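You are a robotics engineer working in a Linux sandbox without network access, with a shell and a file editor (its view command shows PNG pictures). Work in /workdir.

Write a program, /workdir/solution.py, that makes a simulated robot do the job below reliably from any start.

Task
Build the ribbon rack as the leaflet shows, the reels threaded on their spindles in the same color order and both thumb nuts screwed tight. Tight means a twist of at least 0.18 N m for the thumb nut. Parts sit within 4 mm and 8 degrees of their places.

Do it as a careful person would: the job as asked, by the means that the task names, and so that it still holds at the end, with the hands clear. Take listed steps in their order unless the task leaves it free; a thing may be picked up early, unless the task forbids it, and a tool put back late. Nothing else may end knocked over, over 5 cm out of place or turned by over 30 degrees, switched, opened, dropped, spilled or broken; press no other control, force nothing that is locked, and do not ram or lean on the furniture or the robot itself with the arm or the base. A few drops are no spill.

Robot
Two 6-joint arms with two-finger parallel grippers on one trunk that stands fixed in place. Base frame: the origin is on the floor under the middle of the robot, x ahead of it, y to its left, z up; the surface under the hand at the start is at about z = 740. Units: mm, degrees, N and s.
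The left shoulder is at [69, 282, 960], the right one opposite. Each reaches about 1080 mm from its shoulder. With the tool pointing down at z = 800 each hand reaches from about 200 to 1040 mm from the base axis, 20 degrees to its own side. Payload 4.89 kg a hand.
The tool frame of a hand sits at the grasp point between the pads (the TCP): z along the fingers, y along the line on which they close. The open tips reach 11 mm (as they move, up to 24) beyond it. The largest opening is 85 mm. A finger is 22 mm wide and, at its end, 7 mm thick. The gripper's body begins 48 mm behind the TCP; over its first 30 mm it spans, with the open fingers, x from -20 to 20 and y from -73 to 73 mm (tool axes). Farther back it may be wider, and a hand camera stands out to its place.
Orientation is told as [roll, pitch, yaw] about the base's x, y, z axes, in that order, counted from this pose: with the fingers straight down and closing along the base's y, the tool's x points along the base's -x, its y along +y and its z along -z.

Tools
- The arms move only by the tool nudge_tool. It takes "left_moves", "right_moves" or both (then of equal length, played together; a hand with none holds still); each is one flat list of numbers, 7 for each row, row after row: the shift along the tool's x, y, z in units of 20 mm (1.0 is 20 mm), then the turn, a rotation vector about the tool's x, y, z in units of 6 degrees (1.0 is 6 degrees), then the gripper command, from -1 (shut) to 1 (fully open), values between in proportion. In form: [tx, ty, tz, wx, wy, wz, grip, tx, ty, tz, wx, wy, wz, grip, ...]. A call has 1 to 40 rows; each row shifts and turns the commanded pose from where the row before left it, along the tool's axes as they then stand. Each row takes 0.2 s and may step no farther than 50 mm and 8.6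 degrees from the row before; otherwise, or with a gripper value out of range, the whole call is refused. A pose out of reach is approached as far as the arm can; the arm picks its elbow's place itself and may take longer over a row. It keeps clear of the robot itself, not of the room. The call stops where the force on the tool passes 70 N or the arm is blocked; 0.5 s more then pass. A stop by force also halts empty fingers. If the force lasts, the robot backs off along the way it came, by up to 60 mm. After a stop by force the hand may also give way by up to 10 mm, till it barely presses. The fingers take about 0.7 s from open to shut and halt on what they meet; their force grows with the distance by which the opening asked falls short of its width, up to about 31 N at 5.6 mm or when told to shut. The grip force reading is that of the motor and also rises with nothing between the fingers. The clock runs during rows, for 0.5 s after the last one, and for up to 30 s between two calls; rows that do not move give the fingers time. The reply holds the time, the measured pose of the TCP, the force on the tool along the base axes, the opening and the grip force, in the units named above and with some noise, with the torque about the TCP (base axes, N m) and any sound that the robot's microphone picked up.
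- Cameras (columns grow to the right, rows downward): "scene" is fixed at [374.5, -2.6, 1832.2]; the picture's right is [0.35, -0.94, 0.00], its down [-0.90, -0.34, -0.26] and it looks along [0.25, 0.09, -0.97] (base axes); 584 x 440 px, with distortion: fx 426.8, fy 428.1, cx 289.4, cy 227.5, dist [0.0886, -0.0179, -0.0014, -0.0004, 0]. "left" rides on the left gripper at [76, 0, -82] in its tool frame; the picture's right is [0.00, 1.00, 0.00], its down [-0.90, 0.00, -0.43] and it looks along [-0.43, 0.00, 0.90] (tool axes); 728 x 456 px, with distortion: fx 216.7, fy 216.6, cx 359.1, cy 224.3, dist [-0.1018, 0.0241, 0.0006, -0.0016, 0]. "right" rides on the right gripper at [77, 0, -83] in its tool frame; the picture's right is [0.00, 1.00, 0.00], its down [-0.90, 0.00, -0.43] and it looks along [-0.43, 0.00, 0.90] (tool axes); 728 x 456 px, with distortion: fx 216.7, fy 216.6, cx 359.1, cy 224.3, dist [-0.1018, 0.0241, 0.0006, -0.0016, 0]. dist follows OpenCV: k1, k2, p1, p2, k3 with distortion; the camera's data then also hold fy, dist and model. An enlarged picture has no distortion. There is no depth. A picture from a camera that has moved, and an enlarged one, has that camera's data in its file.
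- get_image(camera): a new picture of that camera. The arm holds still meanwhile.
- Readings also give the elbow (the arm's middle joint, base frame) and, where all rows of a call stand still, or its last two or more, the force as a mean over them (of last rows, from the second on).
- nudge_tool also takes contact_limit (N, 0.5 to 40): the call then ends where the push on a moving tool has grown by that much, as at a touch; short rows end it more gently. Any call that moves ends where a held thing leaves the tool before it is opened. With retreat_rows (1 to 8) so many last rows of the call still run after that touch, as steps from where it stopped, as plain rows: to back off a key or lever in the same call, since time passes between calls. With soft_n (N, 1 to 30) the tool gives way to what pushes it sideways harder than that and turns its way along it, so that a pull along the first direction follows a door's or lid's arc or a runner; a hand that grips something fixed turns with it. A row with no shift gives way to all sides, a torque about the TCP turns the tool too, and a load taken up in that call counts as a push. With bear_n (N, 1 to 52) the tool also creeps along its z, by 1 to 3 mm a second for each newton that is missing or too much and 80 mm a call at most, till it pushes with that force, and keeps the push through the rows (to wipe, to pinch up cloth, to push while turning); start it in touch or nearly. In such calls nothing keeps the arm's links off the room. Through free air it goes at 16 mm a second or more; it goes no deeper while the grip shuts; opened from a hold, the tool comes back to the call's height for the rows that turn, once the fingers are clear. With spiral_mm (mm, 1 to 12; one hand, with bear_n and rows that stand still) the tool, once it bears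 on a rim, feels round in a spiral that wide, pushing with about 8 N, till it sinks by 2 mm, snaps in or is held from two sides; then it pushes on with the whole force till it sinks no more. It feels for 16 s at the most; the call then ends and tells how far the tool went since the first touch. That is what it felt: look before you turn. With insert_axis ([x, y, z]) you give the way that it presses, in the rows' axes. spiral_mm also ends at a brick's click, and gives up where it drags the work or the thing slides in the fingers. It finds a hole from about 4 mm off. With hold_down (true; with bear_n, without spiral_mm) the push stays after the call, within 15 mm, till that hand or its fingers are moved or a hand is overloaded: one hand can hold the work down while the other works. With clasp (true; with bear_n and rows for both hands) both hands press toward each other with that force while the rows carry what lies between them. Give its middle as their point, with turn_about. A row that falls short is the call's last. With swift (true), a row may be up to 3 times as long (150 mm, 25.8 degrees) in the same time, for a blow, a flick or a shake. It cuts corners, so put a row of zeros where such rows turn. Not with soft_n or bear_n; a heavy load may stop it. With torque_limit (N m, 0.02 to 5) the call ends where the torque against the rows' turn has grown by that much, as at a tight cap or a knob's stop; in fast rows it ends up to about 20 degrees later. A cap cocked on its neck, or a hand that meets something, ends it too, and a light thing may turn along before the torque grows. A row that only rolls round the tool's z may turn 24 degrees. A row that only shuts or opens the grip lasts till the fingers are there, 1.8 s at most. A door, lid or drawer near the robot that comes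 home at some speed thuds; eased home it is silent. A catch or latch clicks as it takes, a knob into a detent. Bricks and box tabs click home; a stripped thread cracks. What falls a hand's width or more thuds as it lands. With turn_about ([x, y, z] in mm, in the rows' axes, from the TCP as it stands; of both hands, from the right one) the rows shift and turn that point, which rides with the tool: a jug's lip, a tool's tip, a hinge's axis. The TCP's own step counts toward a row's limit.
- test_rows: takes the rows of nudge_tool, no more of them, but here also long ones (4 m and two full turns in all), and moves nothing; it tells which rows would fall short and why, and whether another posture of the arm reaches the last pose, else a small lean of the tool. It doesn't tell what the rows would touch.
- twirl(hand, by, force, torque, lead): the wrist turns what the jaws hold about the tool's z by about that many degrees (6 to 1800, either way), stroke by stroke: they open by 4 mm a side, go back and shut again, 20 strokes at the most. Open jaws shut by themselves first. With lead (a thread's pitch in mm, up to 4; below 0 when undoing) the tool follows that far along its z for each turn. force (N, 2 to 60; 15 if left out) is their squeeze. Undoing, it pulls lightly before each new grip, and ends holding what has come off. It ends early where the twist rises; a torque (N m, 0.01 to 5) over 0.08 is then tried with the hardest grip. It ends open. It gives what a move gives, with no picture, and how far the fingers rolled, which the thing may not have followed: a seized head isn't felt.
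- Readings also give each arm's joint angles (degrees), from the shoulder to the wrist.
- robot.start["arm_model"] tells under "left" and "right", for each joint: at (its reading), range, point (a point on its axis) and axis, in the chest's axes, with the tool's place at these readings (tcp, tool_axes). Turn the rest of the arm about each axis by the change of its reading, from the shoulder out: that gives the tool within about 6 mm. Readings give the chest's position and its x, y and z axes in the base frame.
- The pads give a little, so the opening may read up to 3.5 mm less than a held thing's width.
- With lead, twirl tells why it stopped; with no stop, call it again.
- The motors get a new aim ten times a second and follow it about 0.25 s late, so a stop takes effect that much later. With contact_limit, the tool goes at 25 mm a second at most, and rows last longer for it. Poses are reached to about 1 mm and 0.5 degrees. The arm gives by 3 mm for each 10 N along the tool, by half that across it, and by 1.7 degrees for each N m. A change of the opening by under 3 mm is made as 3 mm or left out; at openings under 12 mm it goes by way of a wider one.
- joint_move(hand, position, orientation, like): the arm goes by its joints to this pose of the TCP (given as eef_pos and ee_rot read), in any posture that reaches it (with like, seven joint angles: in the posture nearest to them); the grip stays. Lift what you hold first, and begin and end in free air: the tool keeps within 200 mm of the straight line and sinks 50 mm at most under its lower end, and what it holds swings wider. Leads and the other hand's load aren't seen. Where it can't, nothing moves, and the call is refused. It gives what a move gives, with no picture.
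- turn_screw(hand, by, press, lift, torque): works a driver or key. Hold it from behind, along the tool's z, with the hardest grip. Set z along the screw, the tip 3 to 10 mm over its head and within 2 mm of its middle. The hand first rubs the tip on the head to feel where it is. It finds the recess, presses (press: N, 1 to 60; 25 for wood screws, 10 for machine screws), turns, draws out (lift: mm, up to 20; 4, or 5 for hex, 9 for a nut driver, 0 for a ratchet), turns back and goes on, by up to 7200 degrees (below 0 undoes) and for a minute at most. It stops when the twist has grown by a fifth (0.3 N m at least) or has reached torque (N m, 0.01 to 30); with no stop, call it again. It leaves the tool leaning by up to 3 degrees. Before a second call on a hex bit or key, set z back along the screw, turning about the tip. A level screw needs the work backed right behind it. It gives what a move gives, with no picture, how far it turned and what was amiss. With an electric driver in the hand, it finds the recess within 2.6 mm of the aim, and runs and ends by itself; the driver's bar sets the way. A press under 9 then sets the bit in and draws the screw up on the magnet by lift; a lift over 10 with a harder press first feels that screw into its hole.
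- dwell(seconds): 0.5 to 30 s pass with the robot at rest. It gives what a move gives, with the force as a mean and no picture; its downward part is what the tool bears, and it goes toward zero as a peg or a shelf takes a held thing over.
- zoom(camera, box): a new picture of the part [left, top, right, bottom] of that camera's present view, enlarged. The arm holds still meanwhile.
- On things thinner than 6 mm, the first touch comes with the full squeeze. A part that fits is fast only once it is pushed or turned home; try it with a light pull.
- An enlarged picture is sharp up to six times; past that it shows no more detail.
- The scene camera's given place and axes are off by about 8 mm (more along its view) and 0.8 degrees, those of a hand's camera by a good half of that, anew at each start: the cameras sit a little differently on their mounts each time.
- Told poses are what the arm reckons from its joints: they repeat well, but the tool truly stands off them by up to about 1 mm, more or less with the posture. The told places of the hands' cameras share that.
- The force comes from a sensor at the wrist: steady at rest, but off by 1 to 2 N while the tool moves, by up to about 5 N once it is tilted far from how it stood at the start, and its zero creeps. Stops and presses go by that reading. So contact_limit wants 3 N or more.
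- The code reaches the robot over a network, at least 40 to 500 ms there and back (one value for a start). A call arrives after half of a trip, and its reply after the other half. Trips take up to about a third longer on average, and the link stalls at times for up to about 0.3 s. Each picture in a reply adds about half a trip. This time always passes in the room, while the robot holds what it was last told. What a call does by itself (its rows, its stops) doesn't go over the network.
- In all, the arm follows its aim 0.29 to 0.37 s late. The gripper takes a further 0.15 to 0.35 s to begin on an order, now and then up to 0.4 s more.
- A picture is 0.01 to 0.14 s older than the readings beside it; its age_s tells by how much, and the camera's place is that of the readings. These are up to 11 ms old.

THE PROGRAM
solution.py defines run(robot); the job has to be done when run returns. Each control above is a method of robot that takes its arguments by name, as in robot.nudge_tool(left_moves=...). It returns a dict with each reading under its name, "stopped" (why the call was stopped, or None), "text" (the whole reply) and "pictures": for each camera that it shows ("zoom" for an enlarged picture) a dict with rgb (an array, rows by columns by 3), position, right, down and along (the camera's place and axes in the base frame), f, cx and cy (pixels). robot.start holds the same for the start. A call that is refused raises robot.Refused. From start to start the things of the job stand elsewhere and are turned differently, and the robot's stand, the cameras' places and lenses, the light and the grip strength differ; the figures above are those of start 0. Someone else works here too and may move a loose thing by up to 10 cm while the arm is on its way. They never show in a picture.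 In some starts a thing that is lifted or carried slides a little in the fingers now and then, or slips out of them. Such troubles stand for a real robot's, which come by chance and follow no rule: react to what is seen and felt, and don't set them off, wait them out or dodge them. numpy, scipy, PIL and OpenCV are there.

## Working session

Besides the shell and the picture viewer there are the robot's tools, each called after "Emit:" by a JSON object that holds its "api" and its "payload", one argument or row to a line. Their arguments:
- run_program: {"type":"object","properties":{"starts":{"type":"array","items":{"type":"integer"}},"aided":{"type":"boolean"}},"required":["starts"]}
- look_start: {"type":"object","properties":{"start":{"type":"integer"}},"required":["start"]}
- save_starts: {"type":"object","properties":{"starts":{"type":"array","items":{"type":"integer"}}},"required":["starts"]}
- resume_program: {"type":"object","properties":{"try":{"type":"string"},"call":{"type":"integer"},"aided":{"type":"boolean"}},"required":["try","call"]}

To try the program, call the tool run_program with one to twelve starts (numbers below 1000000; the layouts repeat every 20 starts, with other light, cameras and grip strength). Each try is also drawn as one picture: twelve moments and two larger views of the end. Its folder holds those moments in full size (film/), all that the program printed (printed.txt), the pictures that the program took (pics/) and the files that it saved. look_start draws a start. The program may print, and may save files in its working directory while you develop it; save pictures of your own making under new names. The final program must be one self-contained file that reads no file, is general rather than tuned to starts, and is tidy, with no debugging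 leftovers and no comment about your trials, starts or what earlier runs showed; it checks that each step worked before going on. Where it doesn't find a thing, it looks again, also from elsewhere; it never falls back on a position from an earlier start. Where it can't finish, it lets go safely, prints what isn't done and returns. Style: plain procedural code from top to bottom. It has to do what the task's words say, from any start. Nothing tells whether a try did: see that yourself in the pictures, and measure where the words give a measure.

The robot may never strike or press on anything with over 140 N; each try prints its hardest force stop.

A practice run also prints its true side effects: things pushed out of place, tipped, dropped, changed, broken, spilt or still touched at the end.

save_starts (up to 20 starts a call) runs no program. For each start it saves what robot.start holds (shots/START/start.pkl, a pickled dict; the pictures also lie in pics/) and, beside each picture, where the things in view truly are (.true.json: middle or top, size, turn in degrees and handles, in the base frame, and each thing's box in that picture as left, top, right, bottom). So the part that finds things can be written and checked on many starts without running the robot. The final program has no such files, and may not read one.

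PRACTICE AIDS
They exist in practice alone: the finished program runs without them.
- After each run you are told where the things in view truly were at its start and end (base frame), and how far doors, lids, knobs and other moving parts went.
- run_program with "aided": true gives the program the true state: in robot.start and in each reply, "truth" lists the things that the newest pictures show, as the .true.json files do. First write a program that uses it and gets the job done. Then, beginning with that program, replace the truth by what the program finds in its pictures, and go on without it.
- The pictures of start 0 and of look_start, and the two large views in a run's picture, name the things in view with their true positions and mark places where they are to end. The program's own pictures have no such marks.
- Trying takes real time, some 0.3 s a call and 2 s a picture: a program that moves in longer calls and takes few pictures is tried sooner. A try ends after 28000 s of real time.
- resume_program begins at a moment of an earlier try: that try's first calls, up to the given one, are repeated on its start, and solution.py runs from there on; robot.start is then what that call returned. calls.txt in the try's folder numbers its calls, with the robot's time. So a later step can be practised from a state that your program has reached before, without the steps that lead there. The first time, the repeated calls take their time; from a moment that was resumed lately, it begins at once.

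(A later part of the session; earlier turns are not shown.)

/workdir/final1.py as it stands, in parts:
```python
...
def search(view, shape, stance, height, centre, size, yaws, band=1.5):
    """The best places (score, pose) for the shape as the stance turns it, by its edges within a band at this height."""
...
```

```bash
cd /workdir && for s in 415 416; do d=$(ls -d runs/058*$s*); echo "## $d"; awk '/=== step 7/{p=1} p' $d/log.txt | cut -c1-260 | head -70 | grep -v "^.*examine\|choose_grip"; done | head -120
```

```text
## runs/058_start415
[476 966s] === step 7 fit_nut ('right',)
[484 979s]   call nudge_tool left {'contact_limit': 6} [495.8, 191.2, 777.0] F [0.2, 1.0, 1.4] M [-0.11, 0.02, 0.03] gap 34.8 | 
[486 982s] pick left nut@496,191,762 t0 0.86 [496.34 191.08 761.7   -0.02   0.01   0.  ] gap 26.0 share 0.91
[488 987s] find_base [685.45  50.31 770.31   0.     0.     3.02] 0.92
[492 992s] sight_part stud [-0.02 -0.15  0.02  0.02  0.   -0.  ] 0.92
[495 996s] measure_held left nut [  0.61  -0.49 -14.75  -0.12   0.12  -0.01] 0.99
[495 996s] line_up left err [-0.58  0.13  0.33] [-0.02 -0.42  0.36]
[495 996s] line_up
[496 999s]   call nudge_tool left {'contact_limit': 3} [701.7, -17.1, 868.1] F [0.7, 0.7, 1.9] M [-0.08, 0.09, 0.01] gap 26.0 | stopped in row 9 (left hand): touch; the commanded pose now lies on the row's line, as far along as the tool got
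[496 999s] lower high 0.03
[497 1003s]   call nudge_tool left {'bear_n': 3} [702.7, -18.3, 866.8] F [1.8, 1.4, 1.2] M [-0.15, 0.12, -0.14] gap 25.5 | 
[498 1003s] measure_held left nut [  1.68   0.62 -14.28   0.21   0.06  -0.02] 0.93
[499 1011s]   call nudge_tool left {'bear_n': 3} [703.4, -17.1, 866.1] F [1.1, 0.9, 2.0] M [-0.15, 0.08, 0.03] gap 25.5 | 
[502 1077s]   call twirl left {'hand': 'left', 'by': 1800, 'torque': 0.25, 'lead': 1.0} [701.9, -17.4, 862.2] F [-0.4, 0.8, 0.7] M [-0.08, -0.06, 0.0] gap 38.5 | fingers rolled: 920.0 / strokes: 6
[504 1141s]   call twirl left {'hand': 'left', 'by': 1800, 'torque': 0.25, 'lead': 1.0} [702.7, -17.3, 864.2] F [0.2, 0.0, 0.6] M [0.03, 0.03, 0.01] gap 38.5 | fingers rolled: 900.0 / strokes: 6
[506 1167s]   call twirl left {'hand': 'left', 'by': 1800, 'torque': 0.25, 'lead': 1.0} [702.4, -17.6, 864.6] F [0.1, 0.2, 1.7] M [-0.01, 0.02, 0.0] gap 38.5 | fingers rolled: 82.0 / strokes: 3 / stopped: the twist at the wrist rose to the torque asked for
[512 1176s] sight_part nut [-0.66  0.24  0.47 -0.13  0.36 -0.  ] 0.94
[512 1176s] === step 8 fit_nut ('left',)
[513 1180s] LAG left 2.9 [430.   390.   988.01   0.    -0.     0.  ] [427.9 388.  987.5  -0.1   0.1   0.2]
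[514 1182s] LAG left 2.8 [430.   390.   988.01   0.    -0.     0.  ] [428.1 388.  987.5  -0.    0.1   0.2]
[523 1197s]   call nudge_tool right {'contact_limit': 6} [670.5, -185.9, 777.7] F [-0.1, -0.8, 0.0] M [0.1, -0.02, 0.02] gap 35.6 | 
[525 1200s] pick right nut@670,-186,762 t0 0.87 [ 670.49 -185.98  762.1    -0.03    0.05    0.  ] gap 25.3 share 0.88
[527 1205s] find_base [685.19  50.94 769.74   0.     0.     2.4 ] 0.94
[531 1209s] sight_part stud [-0.18  0.63  0.02 -0.08  0.   -0.  ] 0.93
[535 1215s] measure_held right nut [ -1.73   0.43 -17.26  -0.4    1.6   -0.01] 0.94
[537 1218s] measure_held right nut [ -1.5    0.29 -17.27  -0.47   1.58  -0.01] 0.96
[539 1220s] measure_held right nut [ -1.62  -0.08 -17.05  -0.45   1.59   0.01] 0.99
[539 1220s] line_up right err [ 0.59 -0.52 -0.05] [-0.15 -0.23  0.01]
[539 1220s] line_up
[540 1222s]   call nudge_tool right {'contact_limit': 3} [697.3, 121.5, 876.4] F [-0.2, -0.5, 0.8] M [0.05, -0.03, 0.01] gap 25.3 | stopped in row 4 (right hand): touch; the commanded pose now lies on the row's line, as far along as the tool got
[540 1222s] lower high 6.55
[541 1232s]   call nudge_tool right {'bear_n': 4, 'spiral_mm': 2.5, 'insert_axis': [0.029666244085110878, -0.003489115040326565, 0.9995537704586572]} [692.8, 117.6, 873.1] F [1.2, -0.7, 1.9] M [0.03, 0.07, 0.01] gap 25.3 | the right tool went since the first t
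[541 1232s] feel_round 3.3
[542 1236s]   call nudge_tool right {'bear_n': 3} [691.4, 117.7, 871.7] F [0.8, -1.4, -0.2] M [0.03, -0.05, 0.0] gap 0.0 | stopped in row 16 (right hand): the held thing left the tool
[542 1236s] LAG right 71.1 [691.4  117.7  871.7    2.41   0.49 160.4 ] [691.4  117.7  871.7    2.05   0.29 136.7 ]
[542 1236s] SETBACK the nut slipped out of the right hand
[549 1248s] sight_part nut [ 1.36 -7.14  0.63 -0.75 -0.26 -0.  ] 0.48
[549 1248s] SETBACK the left nut is not on the stud
[560 1270s]   call nudge_tool left {'contact_limit': 6} [675.9, 128.5, 868.2] F [-0.7, 0.9, 1.4] M [-0.12, -0.08, 0.0] gap 35.2 | 
[562 1274s] pick left nut@677,129,853 t3 0.65 [676.74 129.05 852.76   1.23   3.16 -90.41] gap 26.0 share 0.9
[569 1284s] LAG left 2.5 [760.07 -37.6  951.02   0.    -0.     6.99] [760.6  -35.2  951.5    0.59   0.23   6.5 ]
[572 1286s] SETBACK the base cannot be made out
[577 1295s] measure_held left nut [ -2.44   0.28 -14.39   0.14  -2.48  -0.04] 0.62
[590 1313s] SETBACK the base cannot be made out
[593 1322s]   call nudge_tool left {'contact_limit': 5} [565.5, 67.2, 865.2] F [0.7, 1.0, -1.2] M [-0.14, 0.06, 0.01] gap 25.5 | stopped in row 8 (left hand): touch; the commanded pose now lies on the row's line, as far along as the tool got
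[595 1326s] put_down left
[619 1398s]   call nudge_tool left {'contact_limit': 6} [614.2, 41.4, 792.7] F [-0.6, 0.0, 1.5] M [0.08, 0.02, 0.0] gap 35.6 | stopped in row 6 (left hand): touch; the commanded pose now lies on the row's line, as far along as the tool got
[619 1398s] SETBACK the fingers met something on the way to the nut
[629 1437s] LAG right 2.8 [664.04 -52.45 896.14 -26.92  -3.04  14.39] [666.3  -53.1  894.7  -26.8   -3.06  14.11]
[630 1439s] LAG right 2.7 [664.04 -52.45 896.14 -26.92  -3.04  14.39] [666.3  -53.2  894.8  -26.8   -3.06  14.11]
[637 1469s] survey right (-90, -400) ['nut@627,35,761 t90 0.72', 'nut@576,-157,753 t90 0.59', 'nut@604,-175,781 t83 0.57', 'nut@624,-125,788 t96 0.53', 'nut@589,-127,757 t95 0.52', 'nut@609,-181,758 t83 0.51']
[639 1474s] survey right (-90, -200) ['nut@627,35,761 t90 0.72', 'nut@576,-157,753 t90 0.59', 'nut@604,-175,781 t83 0.57', 'nut@579,-108,766 t35 0.53', 'nut@624,-125,788 t96 0.53', 'nut@589,-127,757 t95 0.52', 'nut@609,-181,758 t83 0.51']
[643 1491s] survey left (-90, 0) ['nut@627,35,761 t90 0.72', 'nut@591,-125,761 t90 0.69', 'nut@625,-124,783 t90 0.61', 'nut@644,-104,833 t90 0.59', 'nut@576,-157,753 t90 0.59', 'nut@604,-175,781 t83 0.57', 'nut@618,-123,833 t90 0.55', 'nut@588,-129,842 t0 0.52
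[645 1502s] survey left (-90, 200) ['nut@627,35,761 t90 0.72', 'nut@591,-125,761 t90 0.69', 'nut@625,-124,783 t90 0.61', 'nut@644,-104,833 t90 0.59', 'nut@576,-157,753 t90 0.59', 'nut@604,-175,781 t83 0.57', 'nut@618,-123,833 t90 0.55', 'nut@530,246,757 t101 0
[647 1514s] survey left (-90, 400) ['nut@627,35,761 t90 0.72', 'nut@591,-125,761 t90 0.69', 'nut@625,-124,783 t90 0.61', 'nut@644,-104,833 t90 0.59', 'nut@576,-157,753 t90 0.59', 'nut@604,-175,781 t83 0.57', 'nut@618,-123,833 t90 0.55', 'nut@530,246,757 t101 0
[649 1520s] survey right (-200, -400) ['nut@627,35,761 t90 0.72', 'nut@591,-125,761 t90 0.69', 'nut@625,-124,783 t90 0.61', 'nut@644,-104,833 t90 0.59', 'nut@576,-157,753 t90 0.59', 'nut@604,-175,781 t83 0.57', 'nut@618,-123,833 t90 0.55', 'nut@530,246,757 t10
[651 1525s] survey right (-200, -200) ['nut@627,35,761 t90 0.72', 'nut@591,-125,761 t90 0.69', 'nut@625,-124,783 t90 0.61', 'nut@644,-104,833 t90 0.59', 'nut@576,-157,753 t90 0.59', 'nut@604,-175,781 t83 0.57', 'nut@618,-123,833 t90 0.55', 'nut@530,246,757 t10
## runs/058_start416
[476 1037s] === step 7 fit_nut ('right',)
[484 1052s]   call nudge_tool left {'contact_limit': 6} [495.5, 85.5, 776.8] F [0.9, 0.7, 0.9] M [-0.14, 0.13, 0.01] gap 34.9 | 
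[486 1056s] pick left nut@496,86,762 t0 0.86 [495.55  85.74 761.6    0.04   0.02   0.  ] gap 26.0 share 0.98
[488 1060s] find_base [634.36  -2.66 769.61   0.     0.     2.09] 0.96
[492 1066s] sight_part stud [-0.56 -0.42  0.01  0.08 -0.    0.  ] 0.96
[495 1071s] measure_held left nut [ -0.43   0.62 -14.91  -0.23   0.06   0.02] 1.0
[497 1074s] measure_held left nut [ -0.35   0.68 -15.    -0.31   0.07   0.03] 0.99
[497 1074s] line_up left err [ 0.22 -0.23  0.29] [ 0.15  0.11 -0.16]
[497 1074s] line_up
[498 1077s]   call nudge_tool left {'contact_limit': 3} [650.3, -72.5, 867.7] F [0.5, 1.2, 0.8] M [-0.13, 0.09, 0.05] gap 26.0 | stopped in row 10 (left hand): touch; the commanded pose now lies on the row's line, as far along as the tool got
[498 1077s] lower high 0.09
[499 1081s]   call nudge_tool left {'bear_n': 3} [649.9, -71.2, 865.3] F [-2.4, 0.4, 0.6] M [-0.04, 0.14, -0.09] gap 25.7 | 
[500 1081s] measure_held left nut [ -1.76   0.11 -11.78  -0.1    0.39   0.04] 1.0
[501 1090s]   call nudge_tool left {'bear_n': 3} [649.2, -71.7, 864.6] F [-3.0, 1.4, 3.0] M [-0.15, 0.19, 0.02] gap 25.7 | 
[504 1158s]   call twirl left {'hand': 'left', 'by': 1800, 'torque': 0.25, 'lead': 1.0} [649.9, -71.3, 862.3] F [0.4, 0.8, -0.4] M [-0.15, 0.04, 0.02] gap 38.8 | fingers rolled: 920.0 / strokes: 6
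[506 1225s]   call twirl left {'hand': 'left', 'by': 1800, 'torque': 0.25, 'lead': 1.0} [649.0, -71.6, 862.5] F [0.3, 1.0, -0.3] M [-0.18, 0.04, 0.0] gap 38.8 | fingers rolled: 900.0 / strokes: 6
[508 1254s]   call twirl left {'hand': 'left', 'by': 1800, 'torque': 0.25, 'lead': 1.0} [649.7, -71.9, 863.8] F [-0.3, 1.0, 0.0] M [-0.17, -0.04, 0.0] gap 38.8 | fingers rolled: 102.0 / strokes: 3 / stopped: the twist at the wrist rose to the torque asked for
[514 1263s] sight_part nut [-0.23  0.29  1.14  1.2  -0.97 -0.  ] 0.98
[514 1263s] === step 8 fit_nut ('left',)
[522 1277s]   call nudge_tool left {'contact_limit': 6} [439.2, 84.2, 777.5] F [0.3, 0.7, 0.6] M [-0.11, 0.04, 0.03] gap 35.5 | 
[524 1281s] pick left nut@438,85,762 t0 0.86 [438.31  84.63 761.8    0.02   0.03   0.  ] gap 26.0 share 0.98
[526 1286s] find_base [634.58  -2.75 769.5    0.     0.     2.09] 0.98
[530 1292s] sight_part stud [ 1.65  0.37  0.02 -0.05  0.01  0.  ] 0.95
[533 1297s] measure_held left nut [ -0.82   0.67 -15.41   0.08   0.01   0.01] 0.98
[535 1299s] measure_held left nut [ -0.76   0.63 -15.4    0.1   -0.07   0.01] 0.98
[535 1299s] line_up left err [0.06 0.19 0.48] [-0.1   0.05  0.01]
[535 1299s] line_up
[536 1302s]   call nudge_tool left {'contact_limit': 3} [647.3, 66.4, 868.2] F [-0.4, 1.3, 0.0] M [-0.25, 0.01, 0.02] gap 26.0 | stopped in row 9 (left hand): touch; the commanded pose now lies on the row's line, as far along as the tool got
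[536 1302s] lower high 0.28
[537 1307s]   call nudge_tool left {'bear_n': 3} [647.1, 67.6, 866.3] F [-4.3, 1.2, 3.2] M [-0.22, 0.11, -0.05] gap 25.7 | 
[538 1307s] measure_held left nut [ -4.45   0.13 -11.23   0.21  -1.23   0.05] 1.0
[538 1307s] SETBACK the nut does not sink onto the stud
[544 1319s] measure_held left nut [ -5.29   0.63 -10.7    0.13  -7.16   0.01] 0.89
[554 1337s] SETBACK the base cannot be made out
[557 1353s]   call nudge_tool left {'contact_limit': 5} [574.8, 663.9, 770.0] F [0.7, 1.1, 0.9] M [-0.16, 0.06, 0.02] gap 25.2 | stopped in row 31 (left hand): touch; the commanded pose now lies on the row's line, as far along as the tool got
[559 1356s] put_down left
[563 1363s] sight_part nut [-0.  0.  0.  0.  0.  0.] 0.0
[563 1363s] SETBACK the left nut is not on the stud
[577 1391s]   call nudge_tool left {'contact_limit': 6} [566.3, 654.1, 771.0] F [1.6, 1.5, 1.8] M [-0.15, 0.19, 0.04] gap 35.2 | 
[579 1394s] pick left nut@570,658,753 t90 0.74 [569.96 657.95 752.66  84.43 -36.75 -36.76] gap 25.2 share 0.77
[581 1407s]   call nudge_tool left {'contact_limit': 5} [567.7, 657.4, 765.5] F [0.1, 1.6, 2.5] M [-0.22, 0.03, 0.11] gap 25.2 | 
[582 1409s]   call nudge_tool left {} [567.7, 657.4, 765.5] F [0.6, 1.9, 0.5] M [-0.17, 0.01, 0.09] gap 35.2 | heard: thud
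[583 1411s] put_down left
[583 1411s] lay_flat left
[588 1423s] LAG left 2.5 [651.04 723.1  884.89 -11.02  26.28  37.49] [649.2  721.8  886.   -10.66  26.28  37.7 ]
[596 1439s]   call nudge_tool left {'contact_limit': 6} [542.4, 628.6, 770.2] F [1.9, 0.8, 1.8] M [-0.1, 0.21, 0.06] gap 35.2 | 
[598 1443s] pick left nut@547,632,752 t90 0.68 [547.12 632.04 752.33  86.35 -30.15 -30.12] gap 25.2 share 0.79
[600 1456s]   call nudge_tool left {'contact_limit': 5} [567.1, 656.9, 765.4] F [-0.3, 1.9, 1.7] M [-0.24, -0.1, 0.14] gap 25.2 | 
[601 1457s]   call nudge_tool left {} [567.3, 657.3, 764.8] F [-0.1, 2.2, 2.1] M [-0.19, -0.08, 0.11] gap 35.2 | heard: thud
[602 1460s] put_down left
[602 1460s] lay_flat left
[607 1470s] LAG left 3.1 [558.57 642.76 885.48   8.43 -18.58  38.42] [557.2  640.9  887.5    8.27 -18.38  38.6 ]
[608 1472s] LAG left 3.1 [558.57 642.76 885.48   8.43 -18.58  38.42] [557.2  640.9  887.5    8.24 -18.28  38.6 ]
[616 1487s]   call nudge_tool left {'contact_limit': 6} [543.7, 636.5, 772.5] F [0.4, 1.6, 0.7] M [-0.25, 0.05, 0.01] gap 35.2 | 
[618 1491s] pick left nut@540,634,753 t90 0.67 [539.88 633.75 752.7   84.69 -35.84 -35.86] gap 25.2 share 0.86
[620 1503s]   call nudge_tool left {'contact_limit': 5} [568.9, 659.3, 768.1] F [-0.5, 1.7, 3.5] M [-0.21, -0.09, 0.14] gap 25.2 | 
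[621 1505s]   call nudge_tool left {} [568.9, 659.3, 768.2] F [-0.4, 2.2, 0.7] M [-0.24, -0.11, 0.18] gap 35.2 | heard: thud
```

```bash
cd /workdir; sed -n 225,240p src/40_motion.py; sed -n 1,25p src/60_handling.py
```

```text
    """Notes what the start tells about the arms and their cameras."""
    world.clear()
    start = robot.start
    world.update(robot=robot, reading=start, mount={}, fence=-np.inf, mounts={hand: [] for hand in HANDS},
                 correction={hand: np.eye(4) for hand in HANDS})
    world["aim"] = {hand: read_pose(hand) for hand in HANDS}
    world["opening"] = {hand: 85.0 for hand in HANDS}
    world["shoulder"] = {hand: np.add(start["chest position"], start["arm_model"][hand]["point"][0]) for hand in HANDS}
    world["lens"] = {hand: make_view(hand, start["pictures"][hand]) for hand in HANDS}


# ---------------------------------------------------------------- picking and placing

def grip_pose(kind, roll, yaw, pitch, end=1):
    """The tool's pose in the frame of a part that it grips."""
    width, _, (x, y, z) = GRIPS[kind][roll]
    return frame((end * x, y, z), (roll, 0, 0)) @ hand_pose((0, 0, 0), yaw, pitch) @ shift(z=-tip_depth(width))


def gets_to(hand, places, grip):
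    """Whether the hand can bring a part in this grip to one of the places, if there are any."""
    return not places or any(reachable(hand, place @ grip, shift(z=50) @ place @ grip) for place in places)


def spare_grips(kind, roll):
    """Grips (cost, pose) anywhere along a part and at any lean, good enough to move it to a free spot."""
    width, _, (_, y, z) = GRIPS[kind][roll]
    yaws = (0, 180) if kind in SPARE_SPOTS else range(0, 360, 30)
    leans = min(24, 500 / (width + 8)) * np.linspace(-1, 1, 5)
    grips = []
    for x, yaw, pitch, lean in product(SPARE_SPOTS.get(kind, [0]), yaws, (-20, 0, 20), leans):
        tips = hand_pose((0, 0, (width / 2 + 10) * np.radians(abs(lean))), yaw, pitch) @ spin(x=lean)
        grips.append(((abs(x) + abs(pitch) + 2 * abs(lean)) / 20,
                      frame((x, y, z), (roll, 0, 0)) @ tips @ shift(z=-tip_depth(width))))
```

```bash
cd /workdir && python3 - <<'E'
import glob,re,numpy as np
# forces at 'touch' for all lowerings w/ limit 3, and feel_round results on nuts
rows=[]
for f in sorted(glob.glob('runs/04[0-9]*/log.txt')+glob.glob('runs/05*/log.txt')):
    L=open(f).read().split('\n')
    for i,l in enumerate(L):
        if "{'contact_limit': 3}" in l and 'lower high' in ' '.join(L[i+1:i+3]):
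            h=float(re.search(r'lower high (\S+)',' '.join(L[i+1:i+3])).group(1))
            if h>2.5:
                sp=[x for x in L[i+1:i+4] if 'spiral_mm' in x]
                print(f.split('/')[1],h,re.search(r'F \[.*?\]',l).group(0),re.search(r'row \d+',l).group(0) if 'row' in l else '', '|', sp[0].split('| ')[1][:170] if sp else '')
E
```

```text
040_start222 4.44 F [-1.9, 0.9, 1.1] row 6 | 
040_start239 3.84 F [0.1, 0.0, 0.5] row 7 | 
040_start239 4.36 F [0.1, -0.2, -0.5] row 6 | 
040_start239 6.85 F [-1.4, 0.8, 0.0] row 5 | 
040_start245 3.73 F [-0.4, 0.4, -0.9] row 7 | 
040_start247 3.9 F [-0.6, -0.5, 1.0] row 6 | 
043_start242 3.73 F [0.0, -0.1, -0.4] row 7 | the right tool went since the first touch: [-1.9, -0.2, -1.3]
043_start253 3.49 F [-0.1, -0.1, -0.8] row 8 | the left tool went since the first touch: [-1.5, -0.4, -0.6]
043_start259 6.39 F [-0.1, -0.3, 0.4] row 4 | the left tool went since the first touch: [-2.1, 1.4, -5.0]
045_start275 3.73 F [-0.5, 0.0, 0.5] row 7 | the right tool went since the first touch: [-1.5, 0.7, -0.1]
046_start281 3.98 F [-1.5, 0.5, -0.6] row 6 | the right tool went since the first touch: [-1.4, 0.8, -0.5]
046_start290 6.59 F [-0.2, -0.6, 0.1] row 5 | the right tool went since the first touch: [0.2, 0.2, -3.8] / stopped in row 2 (right hand): it sank and bears again, or is held from two sides
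046_start294 3.37 F [-0.4, 0.5, 0.2] row 8 | the right tool went since the first touch: [-1.6, 1.0, -1.3]
047_start302 3.79 F [-0.5, -0.5, 0.7] row 8 | the right tool went since the first touch: [-0.7, -2.6, -3.2] / stopped in row 2 (right hand): it sank and bears again, or is held from two sides
047_start303 3.94 F [-0.3, 0.5, 0.4] row 7 | the right tool went since the first touch: [-2.2, 0.4, 0.0] / stopped in row 2 (right hand): it sank and bears again, or is held from two sides
047_start322 5.02 F [-0.4, -0.3, 0.8] row 6 | the right tool went since the first touch: [-2.7, -3.8, -4.0] / stopped in row 2 (right hand): it sank and bears again, or is held from two sides
047_start328 4.02 F [-1.0, -0.1, 0.5] row 7 | the right tool went since the first touch: [-2.1, -2.9, -3.5] / stopped in row 2 (right hand): it sank and bears again, or is held from two sides
048_start104 6.18 F [-0.2, -0.1, -0.7] row 4 | the right tool went since the first touch: [-3.7, -2.0, -3.9] / stopped in row 2 (right hand): it sank and bears again, or is held from two sides
048_start106 3.16 F [-0.2, -0.8, 1.8] row 7 | the right tool went since the first touch: [-0.9, 0.9, -1.0]
048_start115 4.95 F [0.6, -0.3, 0.5] row 6 | the right tool went since the first touch: [-3.1, -3.0, -4.3] / stopped in row 2 (right hand): it sank and bears again, or is held from two sides
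058_start414 6.43 F [-0.4, -0.4, 0.5] row 5 | the right tool went since the first touch: [-2.3, -1.2, -3.7] / stopped in row 2 (right hand): it sank and bears again, or is held from two sides
058_start414 2.83 F [-0.7, 0.0, -2.6] row 8 | the right tool went since the first touch: [-2.0, -2.7, 0.6] / stopped in row 2 (right hand): it sank and bears again, or is held from two sides
058_start415 6.55 F [-0.2, -0.5, 0.8] row 4 | the right tool went since the first touch: [-4.5, -3.8, -3.3] / stopped in row 2 (right hand): it sank and bears again, or is held from two sides
058_start418 7.03 F [0.5, 0.4, 0.5] row 4 | the left tool went since the first touch: [-2.3, -3.0, -3.8] / stopped in row 2 (left hand): it sank and bears again, or is held from two sides
058_start422 3.64 F [0.1, 0.6, -0.5] row 8 | the right tool went since the first touch: [-1.7, 1.9, -0.5]
058_start423 4.07 F [-0.5, 1.4, 0.4] row 7 | the right tool went since the first touch: [-2.0, -0.4, -0.7] / stopped in row 2 (right hand): it sank and bears again, or is held from two sides
058_start424 6.18 F [0.6, -1.0, 1.2] row 5 | the right tool went since the first touch: [-2.6, -2.6, -3.9] / stopped in row 2 (right hand): it sank and bears again, or is held from two sides
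```

```bash
cd /workdir && for s in 040_start239 040_start222 040_start245 040_start247; do echo "## $s"; awk '/=== step 7/{p=1} /=== step 9/{p=0} p' runs/$s/log.txt | grep -E "step|stud|measure_held|line_up .* err|contact_limit': 3|lower|bear_n|SETBACK|twirl" | sed -e "s/; the commanded pose.*//" -e "s/call nudge_tool//" | cut -c1-200 | awk '/lower high/{h=$NF} {print}' | head -42; done | head -130
```

```text
## 040_start239
[452 1090s] === step 7 fit_nut ('right',)
[470 1134s] sight_part stud [-1.08 -0.46  0.02  0.11 -0.   -0.  ] 0.88
[473 1140s] measure_held right nut [ -0.28   0.55 -14.92  -0.09   0.21   0.04] 0.93
[475 1143s] measure_held right nut [ -0.43   0.36 -15.05  -0.01   0.22   0.03] 0.95
[475 1143s] line_up right err [ 0.18 -0.14 -0.26] [0.18 0.07 0.24]
[476 1146s]    right {'contact_limit': 3} [600.3, -120.1, 873.0] F [0.1, 0.0, 0.5] M [-0.01, -0.01, 0.0] gap 25.6 | stopped in row 7 (right hand): touch
[476 1146s] lower high 3.84
[477 1151s]    right {'bear_n': 3} [600.2, -119.8, 872.9] F [0.1, 0.0, 3.0] M [0.06, 0.01, 0.0] gap 25.6 | 
[477 1151s] SETBACK the nut does not sink onto the stud
[483 1166s] measure_held right nut [ -0.54   0.79 -14.33   0.03   1.18   0.08] 0.97
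[490 1181s] sight_part stud [-1.19 -0.17  0.04 -0.02 -0.   -0.  ] 0.95
[493 1186s] measure_held right nut [ -0.85   0.62 -13.87   0.09   1.22   0.01] 0.94
[493 1186s] line_up right err [ 0.18  0.06 -1.04] [-0.28  0.25 -0.1 ]
[494 1190s]    right {'contact_limit': 3} [600.2, -119.5, 872.2] F [0.1, -0.2, -0.5] M [0.04, 0.0, 0.0] gap 25.6 | stopped in row 6 (right hand): touch
[494 1190s] lower high 4.36
[495 1194s]    right {'bear_n': 3} [599.2, -119.4, 866.6] F [1.3, 0.8, 0.7] M [-0.03, 0.02, -0.2] gap 25.3 | 
[496 1202s]    right {'bear_n': 3} [598.8, -119.8, 865.8] F [0.1, -0.5, 4.0] M [0.05, 0.09, 0.03] gap 25.3 | 
[499 1268s]   call twirl right {'hand': 'right', 'by': 1800, 'torque': 0.25, 'lead': 1.0} [599.0, -118.3, 863.0] F [0.1, 0.0, 0.1] M [0.02, -0.01, 0.0] gap 38.4 | fingers rolled: 920.0 / strokes: 6
[501 1334s]   call twirl right {'hand': 'right', 'by': 1800, 'torque': 0.25, 'lead': 1.0} [599.5, -119.3, 864.0] F [0.3, -0.1, 0.2] M [0.0, 0.01, 0.0] gap 38.4 | fingers rolled: 900.0 / strokes: 6
[503 1360s]   call twirl right {'hand': 'right', 'by': 1800, 'torque': 0.25, 'lead': 1.0} [599.2, -118.9, 865.8] F [0.5, -0.4, -0.2] M [0.05, 0.04, -0.01] gap 38.4 | fingers rolled: 82.0 / strokes: 3 
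[508 1369s] === step 8 fit_nut ('left',)
[545 1532s] SETBACK the left hand did not get there: it is out of reach
[563 1576s] sight_part stud [ 1.35  0.22 -0.03 -0.06  0.   -0.  ] 0.93
[566 1582s] measure_held left nut [ -1.25   0.   -13.76  -0.06  -9.91   0.02] 0.97
[568 1586s] measure_held left nut [ -0.95  -0.21 -13.78  -0.12 -10.04   0.04] 0.99
[568 1586s] line_up left err [-0.34 -0.25 -0.25] [-0.16  0.16  0.16]
[569 1589s]    left {'contact_limit': 3} [601.3, 18.0, 873.9] F [-1.4, 0.8, 0.0] M [-0.09, -0.07, 0.01] gap 25.3 | stopped in row 5 (left hand): touch
[569 1589s] lower high 6.85
[570 1594s]    left {'bear_n': 3} [597.2, 21.3, 868.2] F [2.4, -1.0, 2.8] M [0.08, -0.12, -0.33] gap 25.6 | 
[571 1602s]    left {'bear_n': 3} [597.4, 18.8, 866.4] F [4.4, -1.0, 3.8] M [0.05, 0.01, 0.05] gap 25.3 | 
[574 1668s]   call twirl left {'hand': 'left', 'by': 1800, 'torque': 0.25, 'lead': 1.0} [597.9, 18.7, 864.5] F [-0.7, 0.4, -0.2] M [-0.05, -0.11, 0.01] gap 38.4 | fingers rolled: 920.0 / strokes: 6
[576 1734s]   call twirl left {'hand': 'left', 'by': 1800, 'torque': 0.25, 'lead': 1.0} [598.7, 20.3, 865.7] F [-0.7, -0.2, 0.0] M [0.01, -0.1, 0.01] gap 38.4 | fingers rolled: 900.0 / strokes: 6
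[578 1761s]   call twirl left {'hand': 'left', 'by': 1800, 'torque': 0.25, 'lead': 1.0} [599.0, 19.8, 865.9] F [-0.4, -0.2, -0.6] M [0.02, -0.08, 0.0] gap 38.4 | fingers rolled: 105.0 / strokes: 3 / s
[583 1770s] SETBACK the left nut is not tight
[589 1794s]   call twirl left {'hand': 'left', 'by': 1800, 'torque': 0.25, 'lead': 1.0} [600.0, 20.1, 865.0] F [-0.6, 0.6, 0.2] M [-0.1, -0.09, 0.01] gap 38.7 | fingers rolled: 0.0 / strokes: 2 / stop
[594 1802s] SETBACK the left nut is not tight
[600 1826s]   call twirl left {'hand': 'left', 'by': 1800, 'torque': 0.25, 'lead': 1.0} [599.1, 19.7, 866.1] F [-0.9, 0.0, -0.3] M [-0.01, -0.13, 0.01] gap 38.7 | fingers rolled: 1.0 / strokes: 2 / st
## 040_start222
[427 848s] === step 7 fit_nut ('right',)
[436 872s] SETBACK the fingers met something on the way to the nut
[449 897s] SETBACK the fingers missed the nut
[468 933s] sight_part stud [ 0.89 -0.02 -0.02  0.03  0.    0.  ] 0.9
[471 938s] measure_held right nut [ -0.07  -0.36 -14.51   0.08   0.19  -0.02] 0.94
[473 940s] measure_held right nut [ -0.23  -0.08 -14.65   0.24   0.37  -0.01] 0.95
[473 940s] line_up right err [ 0.05  0.03 -0.  ] [0.11 0.1  0.24]
[474 943s]    right {'contact_limit': 3} [748.1, -118.7, 867.8] F [-0.7, 1.0, 1.0] M [-0.11, -0.05, 0.02] gap 26.0 | stopped in row 9 (right hand): touch
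[474 943s] lower high 0.6
[475 947s]    right {'bear_n': 3} [748.4, -118.7, 865.4] F [-0.2, 0.8, 0.7] M [-0.06, -0.1, -0.18] gap 26.0 | 
[476 954s]    right {'bear_n': 3} [748.8, -118.7, 865.0] F [-0.4, 2.0, 1.0] M [0.01, -0.17, 0.06] gap 26.0 | 
[479 1022s]   call twirl right {'hand': 'right', 'by': 1800, 'torque': 0.25, 'lead': 1.0} [748.4, -118.5, 862.8] F [-1.1, 0.3, 0.5] M [-0.05, -0.16, 0.03] gap 38.9 | fingers rolled: 920.0 / strokes: 6
[481 1089s]   call twirl right {'hand': 'right', 'by': 1800, 'torque': 0.25, 'lead': 1.0} [749.0, -118.7, 862.8] F [-0.7, 0.6, 0.4] M [-0.09, -0.09, 0.02] gap 38.9 | fingers rolled: 900.0 / strokes: 6
[483 1115s]   call twirl right {'hand': 'right', 'by': 1800, 'torque': 0.25, 'lead': 1.0} [748.7, -119.2, 864.8] F [-0.5, 0.3, 0.2] M [-0.05, -0.08, 0.02] gap 38.4 | fingers rolled: 104.0 / strokes: 3
[488 1122s] === step 8 fit_nut ('left',)
[585 1319s] SETBACK the nut cannot be passed to the right hand
[629 1328s] SETBACK the nut cannot be passed to the right hand
[651 1385s] measure_held left nut [  0.45   0.17 -26.18 179.54   0.03   1.65] 0.9
[651 1385s] line_up left err [-1.46  0.02 -0.7 ] [ 0.28  0.41 -1.35]
[663 1412s] sight_part stud [ 0.45  0.23 -0.02 -0.01  0.    0.  ] 0.94
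[666 1417s] measure_held right nut [  1.35  -0.02 -14.14  -0.16   0.22   0.08] 0.98
[668 1419s] measure_held right nut [  1.41   0.05 -14.14  -0.28   0.3   -0.04] 0.99
[668 1419s] line_up right err [0.68 0.   0.14] [-0.26  0.08 -0.03]
[669 1421s]    right {'contact_limit': 3} [746.8, 18.7, 870.8] F [-1.9, 0.9, 1.1] M [-0.15, -0.1, 0.02] gap 26.0 | stopped in row 6 (right hand): touch
[669 1421s] lower high 4.44
[670 1425s]    right {'bear_n': 3} [749.2, 18.8, 865.2] F [-0.3, 0.9, 2.5] M [-0.03, -0.11, -0.31] gap 25.6 | 
[671 1433s]    right {'bear_n': 3} [748.8, 19.4, 864.6] F [0.1, 1.3, 3.2] M [-0.11, -0.01, 0.05] gap 25.6 | 
[674 1500s]   call twirl right {'hand': 'right', 'by': 1800, 'torque': 0.25, 'lead': 1.0} [748.9, 20.6, 862.7] F [-0.7, 0.5, 0.6] M [-0.1, -0.1, 0.02] gap 38.9 | fingers rolled: 920.0 / strokes: 6
[676 1564s]   call twirl right {'hand': 'right', 'by': 1800, 'torque': 0.25, 'lead': 1.0} [747.7, 20.4, 862.4] F [-1.0, 0.2, 0.5] M [-0.04, -0.13, 0.01] gap 38.4 | fingers rolled: 900.0 / strokes: 6
[678 1591s]   call twirl right {'hand': 'right', 'by': 1800, 'torque': 0.25, 'lead': 1.0} [747.4, 20.3, 864.5] F [-0.5, 0.1, 0.6] M [-0.03, -0.07, 0.02] gap 38.4 | fingers rolled: 104.0 / strokes: 3 /
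## 040_start245
[463 888s] === step 7 fit_nut ('right',)
[479 913s] sight_part stud [ 0.52 -0.24  0.01  0.06  0.    0.  ] 0.99
[483 919s] measure_held left nut [  0.03  -0.4  -15.03   0.11   0.34  -0.04] 1.0
[485 921s] measure_held left nut [ -0.37  -0.39 -14.57   0.08   0.34  -0.06] 1.0
[485 921s] line_up left err [-0.12  0.34  0.83] [ 0.4  -0.08 -0.09]
[486 924s]    left {'contact_limit': 3} [748.1, -118.7, 872.3] F [-0.4, 0.4, -0.9] M [-0.06, -0.07, 0.0] gap 25.9 | stopped in row 7 (left hand): touch
[486 924s] lower high 3.73
[487 928s]    left {'bear_n': 3} [749.0, -118.4, 867.0] F [0.1, 0.1, 0.3] M [-0.01, -0.07, -0.2] gap 25.9 | 
[488 935s]    left {'bear_n': 3} [747.0, -118.4, 866.3] F [-1.3, -2.1, 2.9] M [-0.18, -0.16, 0.02] gap 25.9 | 
[491 1001s]   call twirl left {'hand': 'left', 'by': 1800, 'torque': 0.25, 'lead': 1.0} [747.9, -118.7, 863.0] F [-0.3, 0.7, 0.4] M [-0.1, -0.06, -0.01] gap 38.7 | fingers rolled: 920.0 / strokes: 6
[493 1066s]   call twirl left {'hand': 'left', 'by': 1800, 'torque': 0.25, 'lead': 1.0} [748.5, -119.1, 864.3] F [-0.5, 0.1, 0.2] M [-0.02, -0.08, 0.0] gap 38.7 | fingers rolled: 900.0 / strokes: 6
[495 1091s]   call twirl left {'hand': 'left', 'by': 1800, 'torque': 0.25, 'lead': 1.0} [748.5, -118.9, 866.3] F [-0.6, 0.0, 0.0] M [-0.01, -0.07, 0.0] gap 39.2 | fingers rolled: 89.0 / strokes: 3 / s
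[500 1100s] === step 8 fit_nut ('left',)
[516 1129s] sight_part stud [-1.19  0.22  0.   -0.03 -0.    0.  ] 0.93
[519 1133s] measure_held left nut [ -0.32  -0.29 -12.28   0.1   -1.16   0.02] 1.0
[521 1136s] measure_held left nut [ -0.42  -0.17 -12.14   0.09  -1.13   0.02] 0.99
[521 1136s] line_up left err [-0.44  0.16 -0.61] [-0.06  0.2   0.02]
[522 1138s]    left {'contact_limit': 3} [747.9, 19.5, 867.9] F [0.1, 0.3, 1.4] M [-0.03, -0.02, 0.0] gap 25.6 | stopped in row 8 (left hand): touch
[522 1138s] lower high 1.99
[523 1142s]    left {'bear_n': 3} [747.2, 20.2, 865.6] F [2.2, 0.7, 0.5] M [-0.05, -0.03, -0.3] gap 25.6 | 
[524 1150s]    left {'bear_n': 3} [747.0, 19.6, 864.6] F [2.2, -0.6, 1.4] M [-0.1, -0.05, 0.01] gap 25.6 | 
[527 1216s]   call twirl left {'hand': 'left', 'by': 1800, 'torque': 0.25, 'lead': 1.0} [747.7, 18.9, 862.5] F [-0.4, 0.5, 0.4] M [-0.07, -0.06, 0.02] gap 38.7 | fingers rolled: 920.0 / strokes: 6
[529 1279s]   call twirl left {'hand': 'left', 'by': 1800, 'torque': 0.25, 'lead': 1.0} [748.3, 18.6, 864.4] F [-0.7, 0.8, 0.5] M [-0.12, -0.09, 0.0] gap 38.7 | fingers rolled: 900.0 / strokes: 6
[531 1306s]   call twirl left {'hand': 'left', 'by': 1800, 'torque': 0.25, 'lead': 1.0} [747.7, 19.5, 865.5] F [-0.7, 0.7, -0.3] M [-0.11, -0.09, 0.0] gap 39.7 | fingers rolled: 106.0 / strokes: 3 / s
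## 040_start247
[463 957s] === step 7 fit_nut ('right',)
[481 993s] sight_part stud [ 0.75 -0.21 -0.01  0.01  0.    0.  ] 0.99
[484 998s] measure_held right nut [ -0.18   0.08 -15.43  -0.15   0.01   0.03] 0.91
[486 1000s] measure_held right nut [  0.19  -0.27 -15.57  -0.14  -0.01   0.  ] 0.91
[486 1000s] line_up right err [ 0.49 -0.22 -0.2 ] [ 0.01  0.2  -0.31]
[487 1003s]    right {'contact_limit': 3} [750.0, -118.1, 872.3] F [-0.6, -0.5, 1.0] M [0.12, 0.01, 0.0] gap 25.2 | stopped in row 6 (right hand): touch
[487 1003s] lower high 3.9
[488 1007s]    right {'bear_n': 3} [749.5, -119.3, 867.4] F [2.5, 1.3, 2.9] M [0.1, -0.07, -0.27] gap 25.2 | 
[489 1015s]    right {'bear_n': 3} [750.0, -119.0, 866.7] F [-1.1, 0.3, 0.1] M [0.2, 0.09, 0.02] gap 25.2 | 
[492 1082s]   call twirl right {'hand': 'right', 'by': 1800, 'torque': 0.25, 'lead': 1.0} [749.9, -118.6, 863.3] F [-0.1, -0.1, 1.3] M [0.03, -0.01, -0.01] gap 38.3 | fingers rolled: 920.0 / strokes: 
[494 1147s]   call twirl right {'hand': 'right', 'by': 1800, 'torque': 0.25, 'lead': 1.0} [748.6, -117.4, 863.9] F [-0.3, 0.1, 0.9] M [0.02, -0.04, -0.01] gap 38.3 | fingers rolled: 900.0 / strokes: 6
[496 1173s]   call twirl right {'hand': 'right', 'by': 1800, 'torque': 0.25, 'lead': 1.0} [749.0, -118.3, 865.1] F [-0.1, -0.1, 1.1] M [0.03, -0.01, -0.02] gap 38.9 | fingers rolled: 103.0 / strokes: 
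[501 1180s] === step 8 fit_nut ('left',)
[518 1217s] sight_part stud [ 0.15  0.35  0.03 -0.12  0.   -0.  ] 0.99
[521 1222s] measure_held left nut [ -0.19   0.43 -15.22   0.15  -0.25  -0.04] 0.89
[521 1222s] line_up left err [-0.23 -0.53 -0.1 ] [ 0.18 -0.3  -0.34]
[522 1225s]    left {'contact_limit': 3} [748.8, 19.1, 868.4] F [-0.3, -0.6, 0.5] M [0.02, -0.08, 0.02] gap 25.6 | stopped in row 9 (left hand): touch
[522 1225s] lower high 0.0
[523 1229s]    left {'bear_n': 3} [748.7, 21.5, 865.9] F [-4.1, 0.1, 1.2] M [0.08, 0.11, -0.07] gap 25.2 | 
[524 1237s]    left {'bear_n': 3} [747.0, 19.8, 864.9] F [-2.4, -2.7, 2.0] M [0.03, -0.15, 0.02] gap 25.2 | 
[527 1304s]   call twirl left {'hand': 'left', 'by': 1800, 'torque': 0.25, 'lead': 1.0} [748.0, 20.3, 863.5] F [-0.1, -0.5, 0.0] M [0.1, 0.01, -0.02] gap 38.3 | fingers rolled: 920.0 / strokes: 6
[529 1371s]   call twirl left {'hand': 'left', 'by': 1800, 'torque': 0.25, 'lead': 1.0} [747.8, 19.8, 863.5] F [-0.3, -0.7, -0.3] M [0.12, -0.03, -0.02] gap 38.3 | fingers rolled: 900.0 / strokes: 6
[531 1397s]   call twirl left {'hand': 'left', 'by': 1800, 'torque': 0.25, 'lead': 1.0} [748.1, 19.8, 865.0] F [-0.4, -0.2, -0.6] M [0.05, -0.03, -0.02] gap 38.9 | fingers rolled: 80.0 / strokes: 3 / 
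```

```bash
cd /workdir && cat > nutdrag.py <<'E'
import glob,re,numpy as np,sys
rows=[]
for f in sorted(sum([glob.glob(f'/workdir/runs/{p}*/log.txt') for p in sys.argv[1:]],[])):
    L=open(f).read().split('\n')
    fb=lambda l:np.array(re.search(r'find_base \[(.*?)\]',l).group(1).split(),float)
    for i,l in enumerate(L):
        if 'lower high' in l and 'bear_n' in L[i+1] and any('stud' in x for x in L[i-14:i]):
            h=float(re.search(r'lower high (\S+)',l).group(1))
            pre=[x for x in L[:i] if 'find_base' in x][-1]; post=[x for x in L[i:] if 'find_base' in x]
            if not post: continue
            j=L.index(post[0]); seq=L[i:j]
            mh=[np.array(re.search(r'measure_held \w+ nut \[(.*?)\]',x).group(1).split(),float) for x in seq[:6] if 'measure_held' in x and ' nut ' in x]
            pos=lambda l:np.array(re.search(r"\} \[(.*?)\] F",l).group(1).split(','),float)
            rolls=[pos(x) for x in seq if "{'bear_n': 3" in x]; tw=[pos(x) for x in seq if 'call twirl' in x]
            if len(rolls)<2 or not tw: continue
            d=fb(post[0])-fb(pre)
            rows.append((np.hypot(*d[:2]),d[5],h,mh[0][0] if mh else np.nan,np.linalg.norm((tw[-1]-rolls[1])[:2]),any('spiral' in x for x in seq),f.split('/')[3]))
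rows.sort()
print('base moved, turned, h, nut x in pads, twirl recentred, spiral',len(rows))
for r in rows[::12]+rows[-14:]: print(' '.join(f'{x:6.1f}' for x in r[:-1]),r[-1])
E
python3 nutdrag.py 045 046 047 048 05
```

```text
base moved, turned, h, nut x in pads, twirl recentred, spiral 106
   0.1   -0.0    0.1   -2.0    1.3    0.0 047_start316
   0.2   -0.0   -0.0   -0.4    0.5    0.0 047_start305
   0.3    0.0    0.6   -1.8    2.2    0.0 046_start292
   0.3    0.4    0.4   -1.7    1.6    0.0 058_start422
   0.4    0.0    0.5   -0.6    0.9    0.0 047_start305
   0.5    0.1    0.3   -1.6    0.9    0.0 046_start298
   0.7   -0.6    0.0    1.7    1.1    0.0 058_start415
   0.8    0.2    0.2    0.3    2.1    0.0 058_start420
   1.1    0.3    0.0   -0.2    1.9    0.0 047_start333
   1.0    0.0    0.5    1.2    1.5    0.0 048_start319
   1.1    0.6    0.1   -3.3    1.3    0.0 048_start106
   1.1   -0.1    0.6    0.8    1.2    0.0 048_start319
   1.1   -0.1    0.8   -0.7    1.4    0.0 048_start342
   1.1    0.3    0.0   -0.2    1.9    0.0 047_start333
   1.2   -0.3    0.7   -3.8    0.4    0.0 058_start419
   1.2   -0.2   -0.3   -1.2    1.7    0.0 048_start101
   1.3   -0.1    0.5    0.8    2.9    0.0 046_start287
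   1.4   -0.1    0.5   -0.6    0.6    0.0 046_start282
   1.6    0.4    5.0    1.0    3.8    1.0 047_start322
   1.6    0.5   -0.1    1.4    2.0    0.0 045_start266
   1.6    0.3    6.2   -0.8    3.0    1.0 048_start104
   1.8    0.3   -0.2    0.8    1.6    0.0 045_start268
   3.5    1.0    7.0    nan    1.2    1.0 058_start418
```

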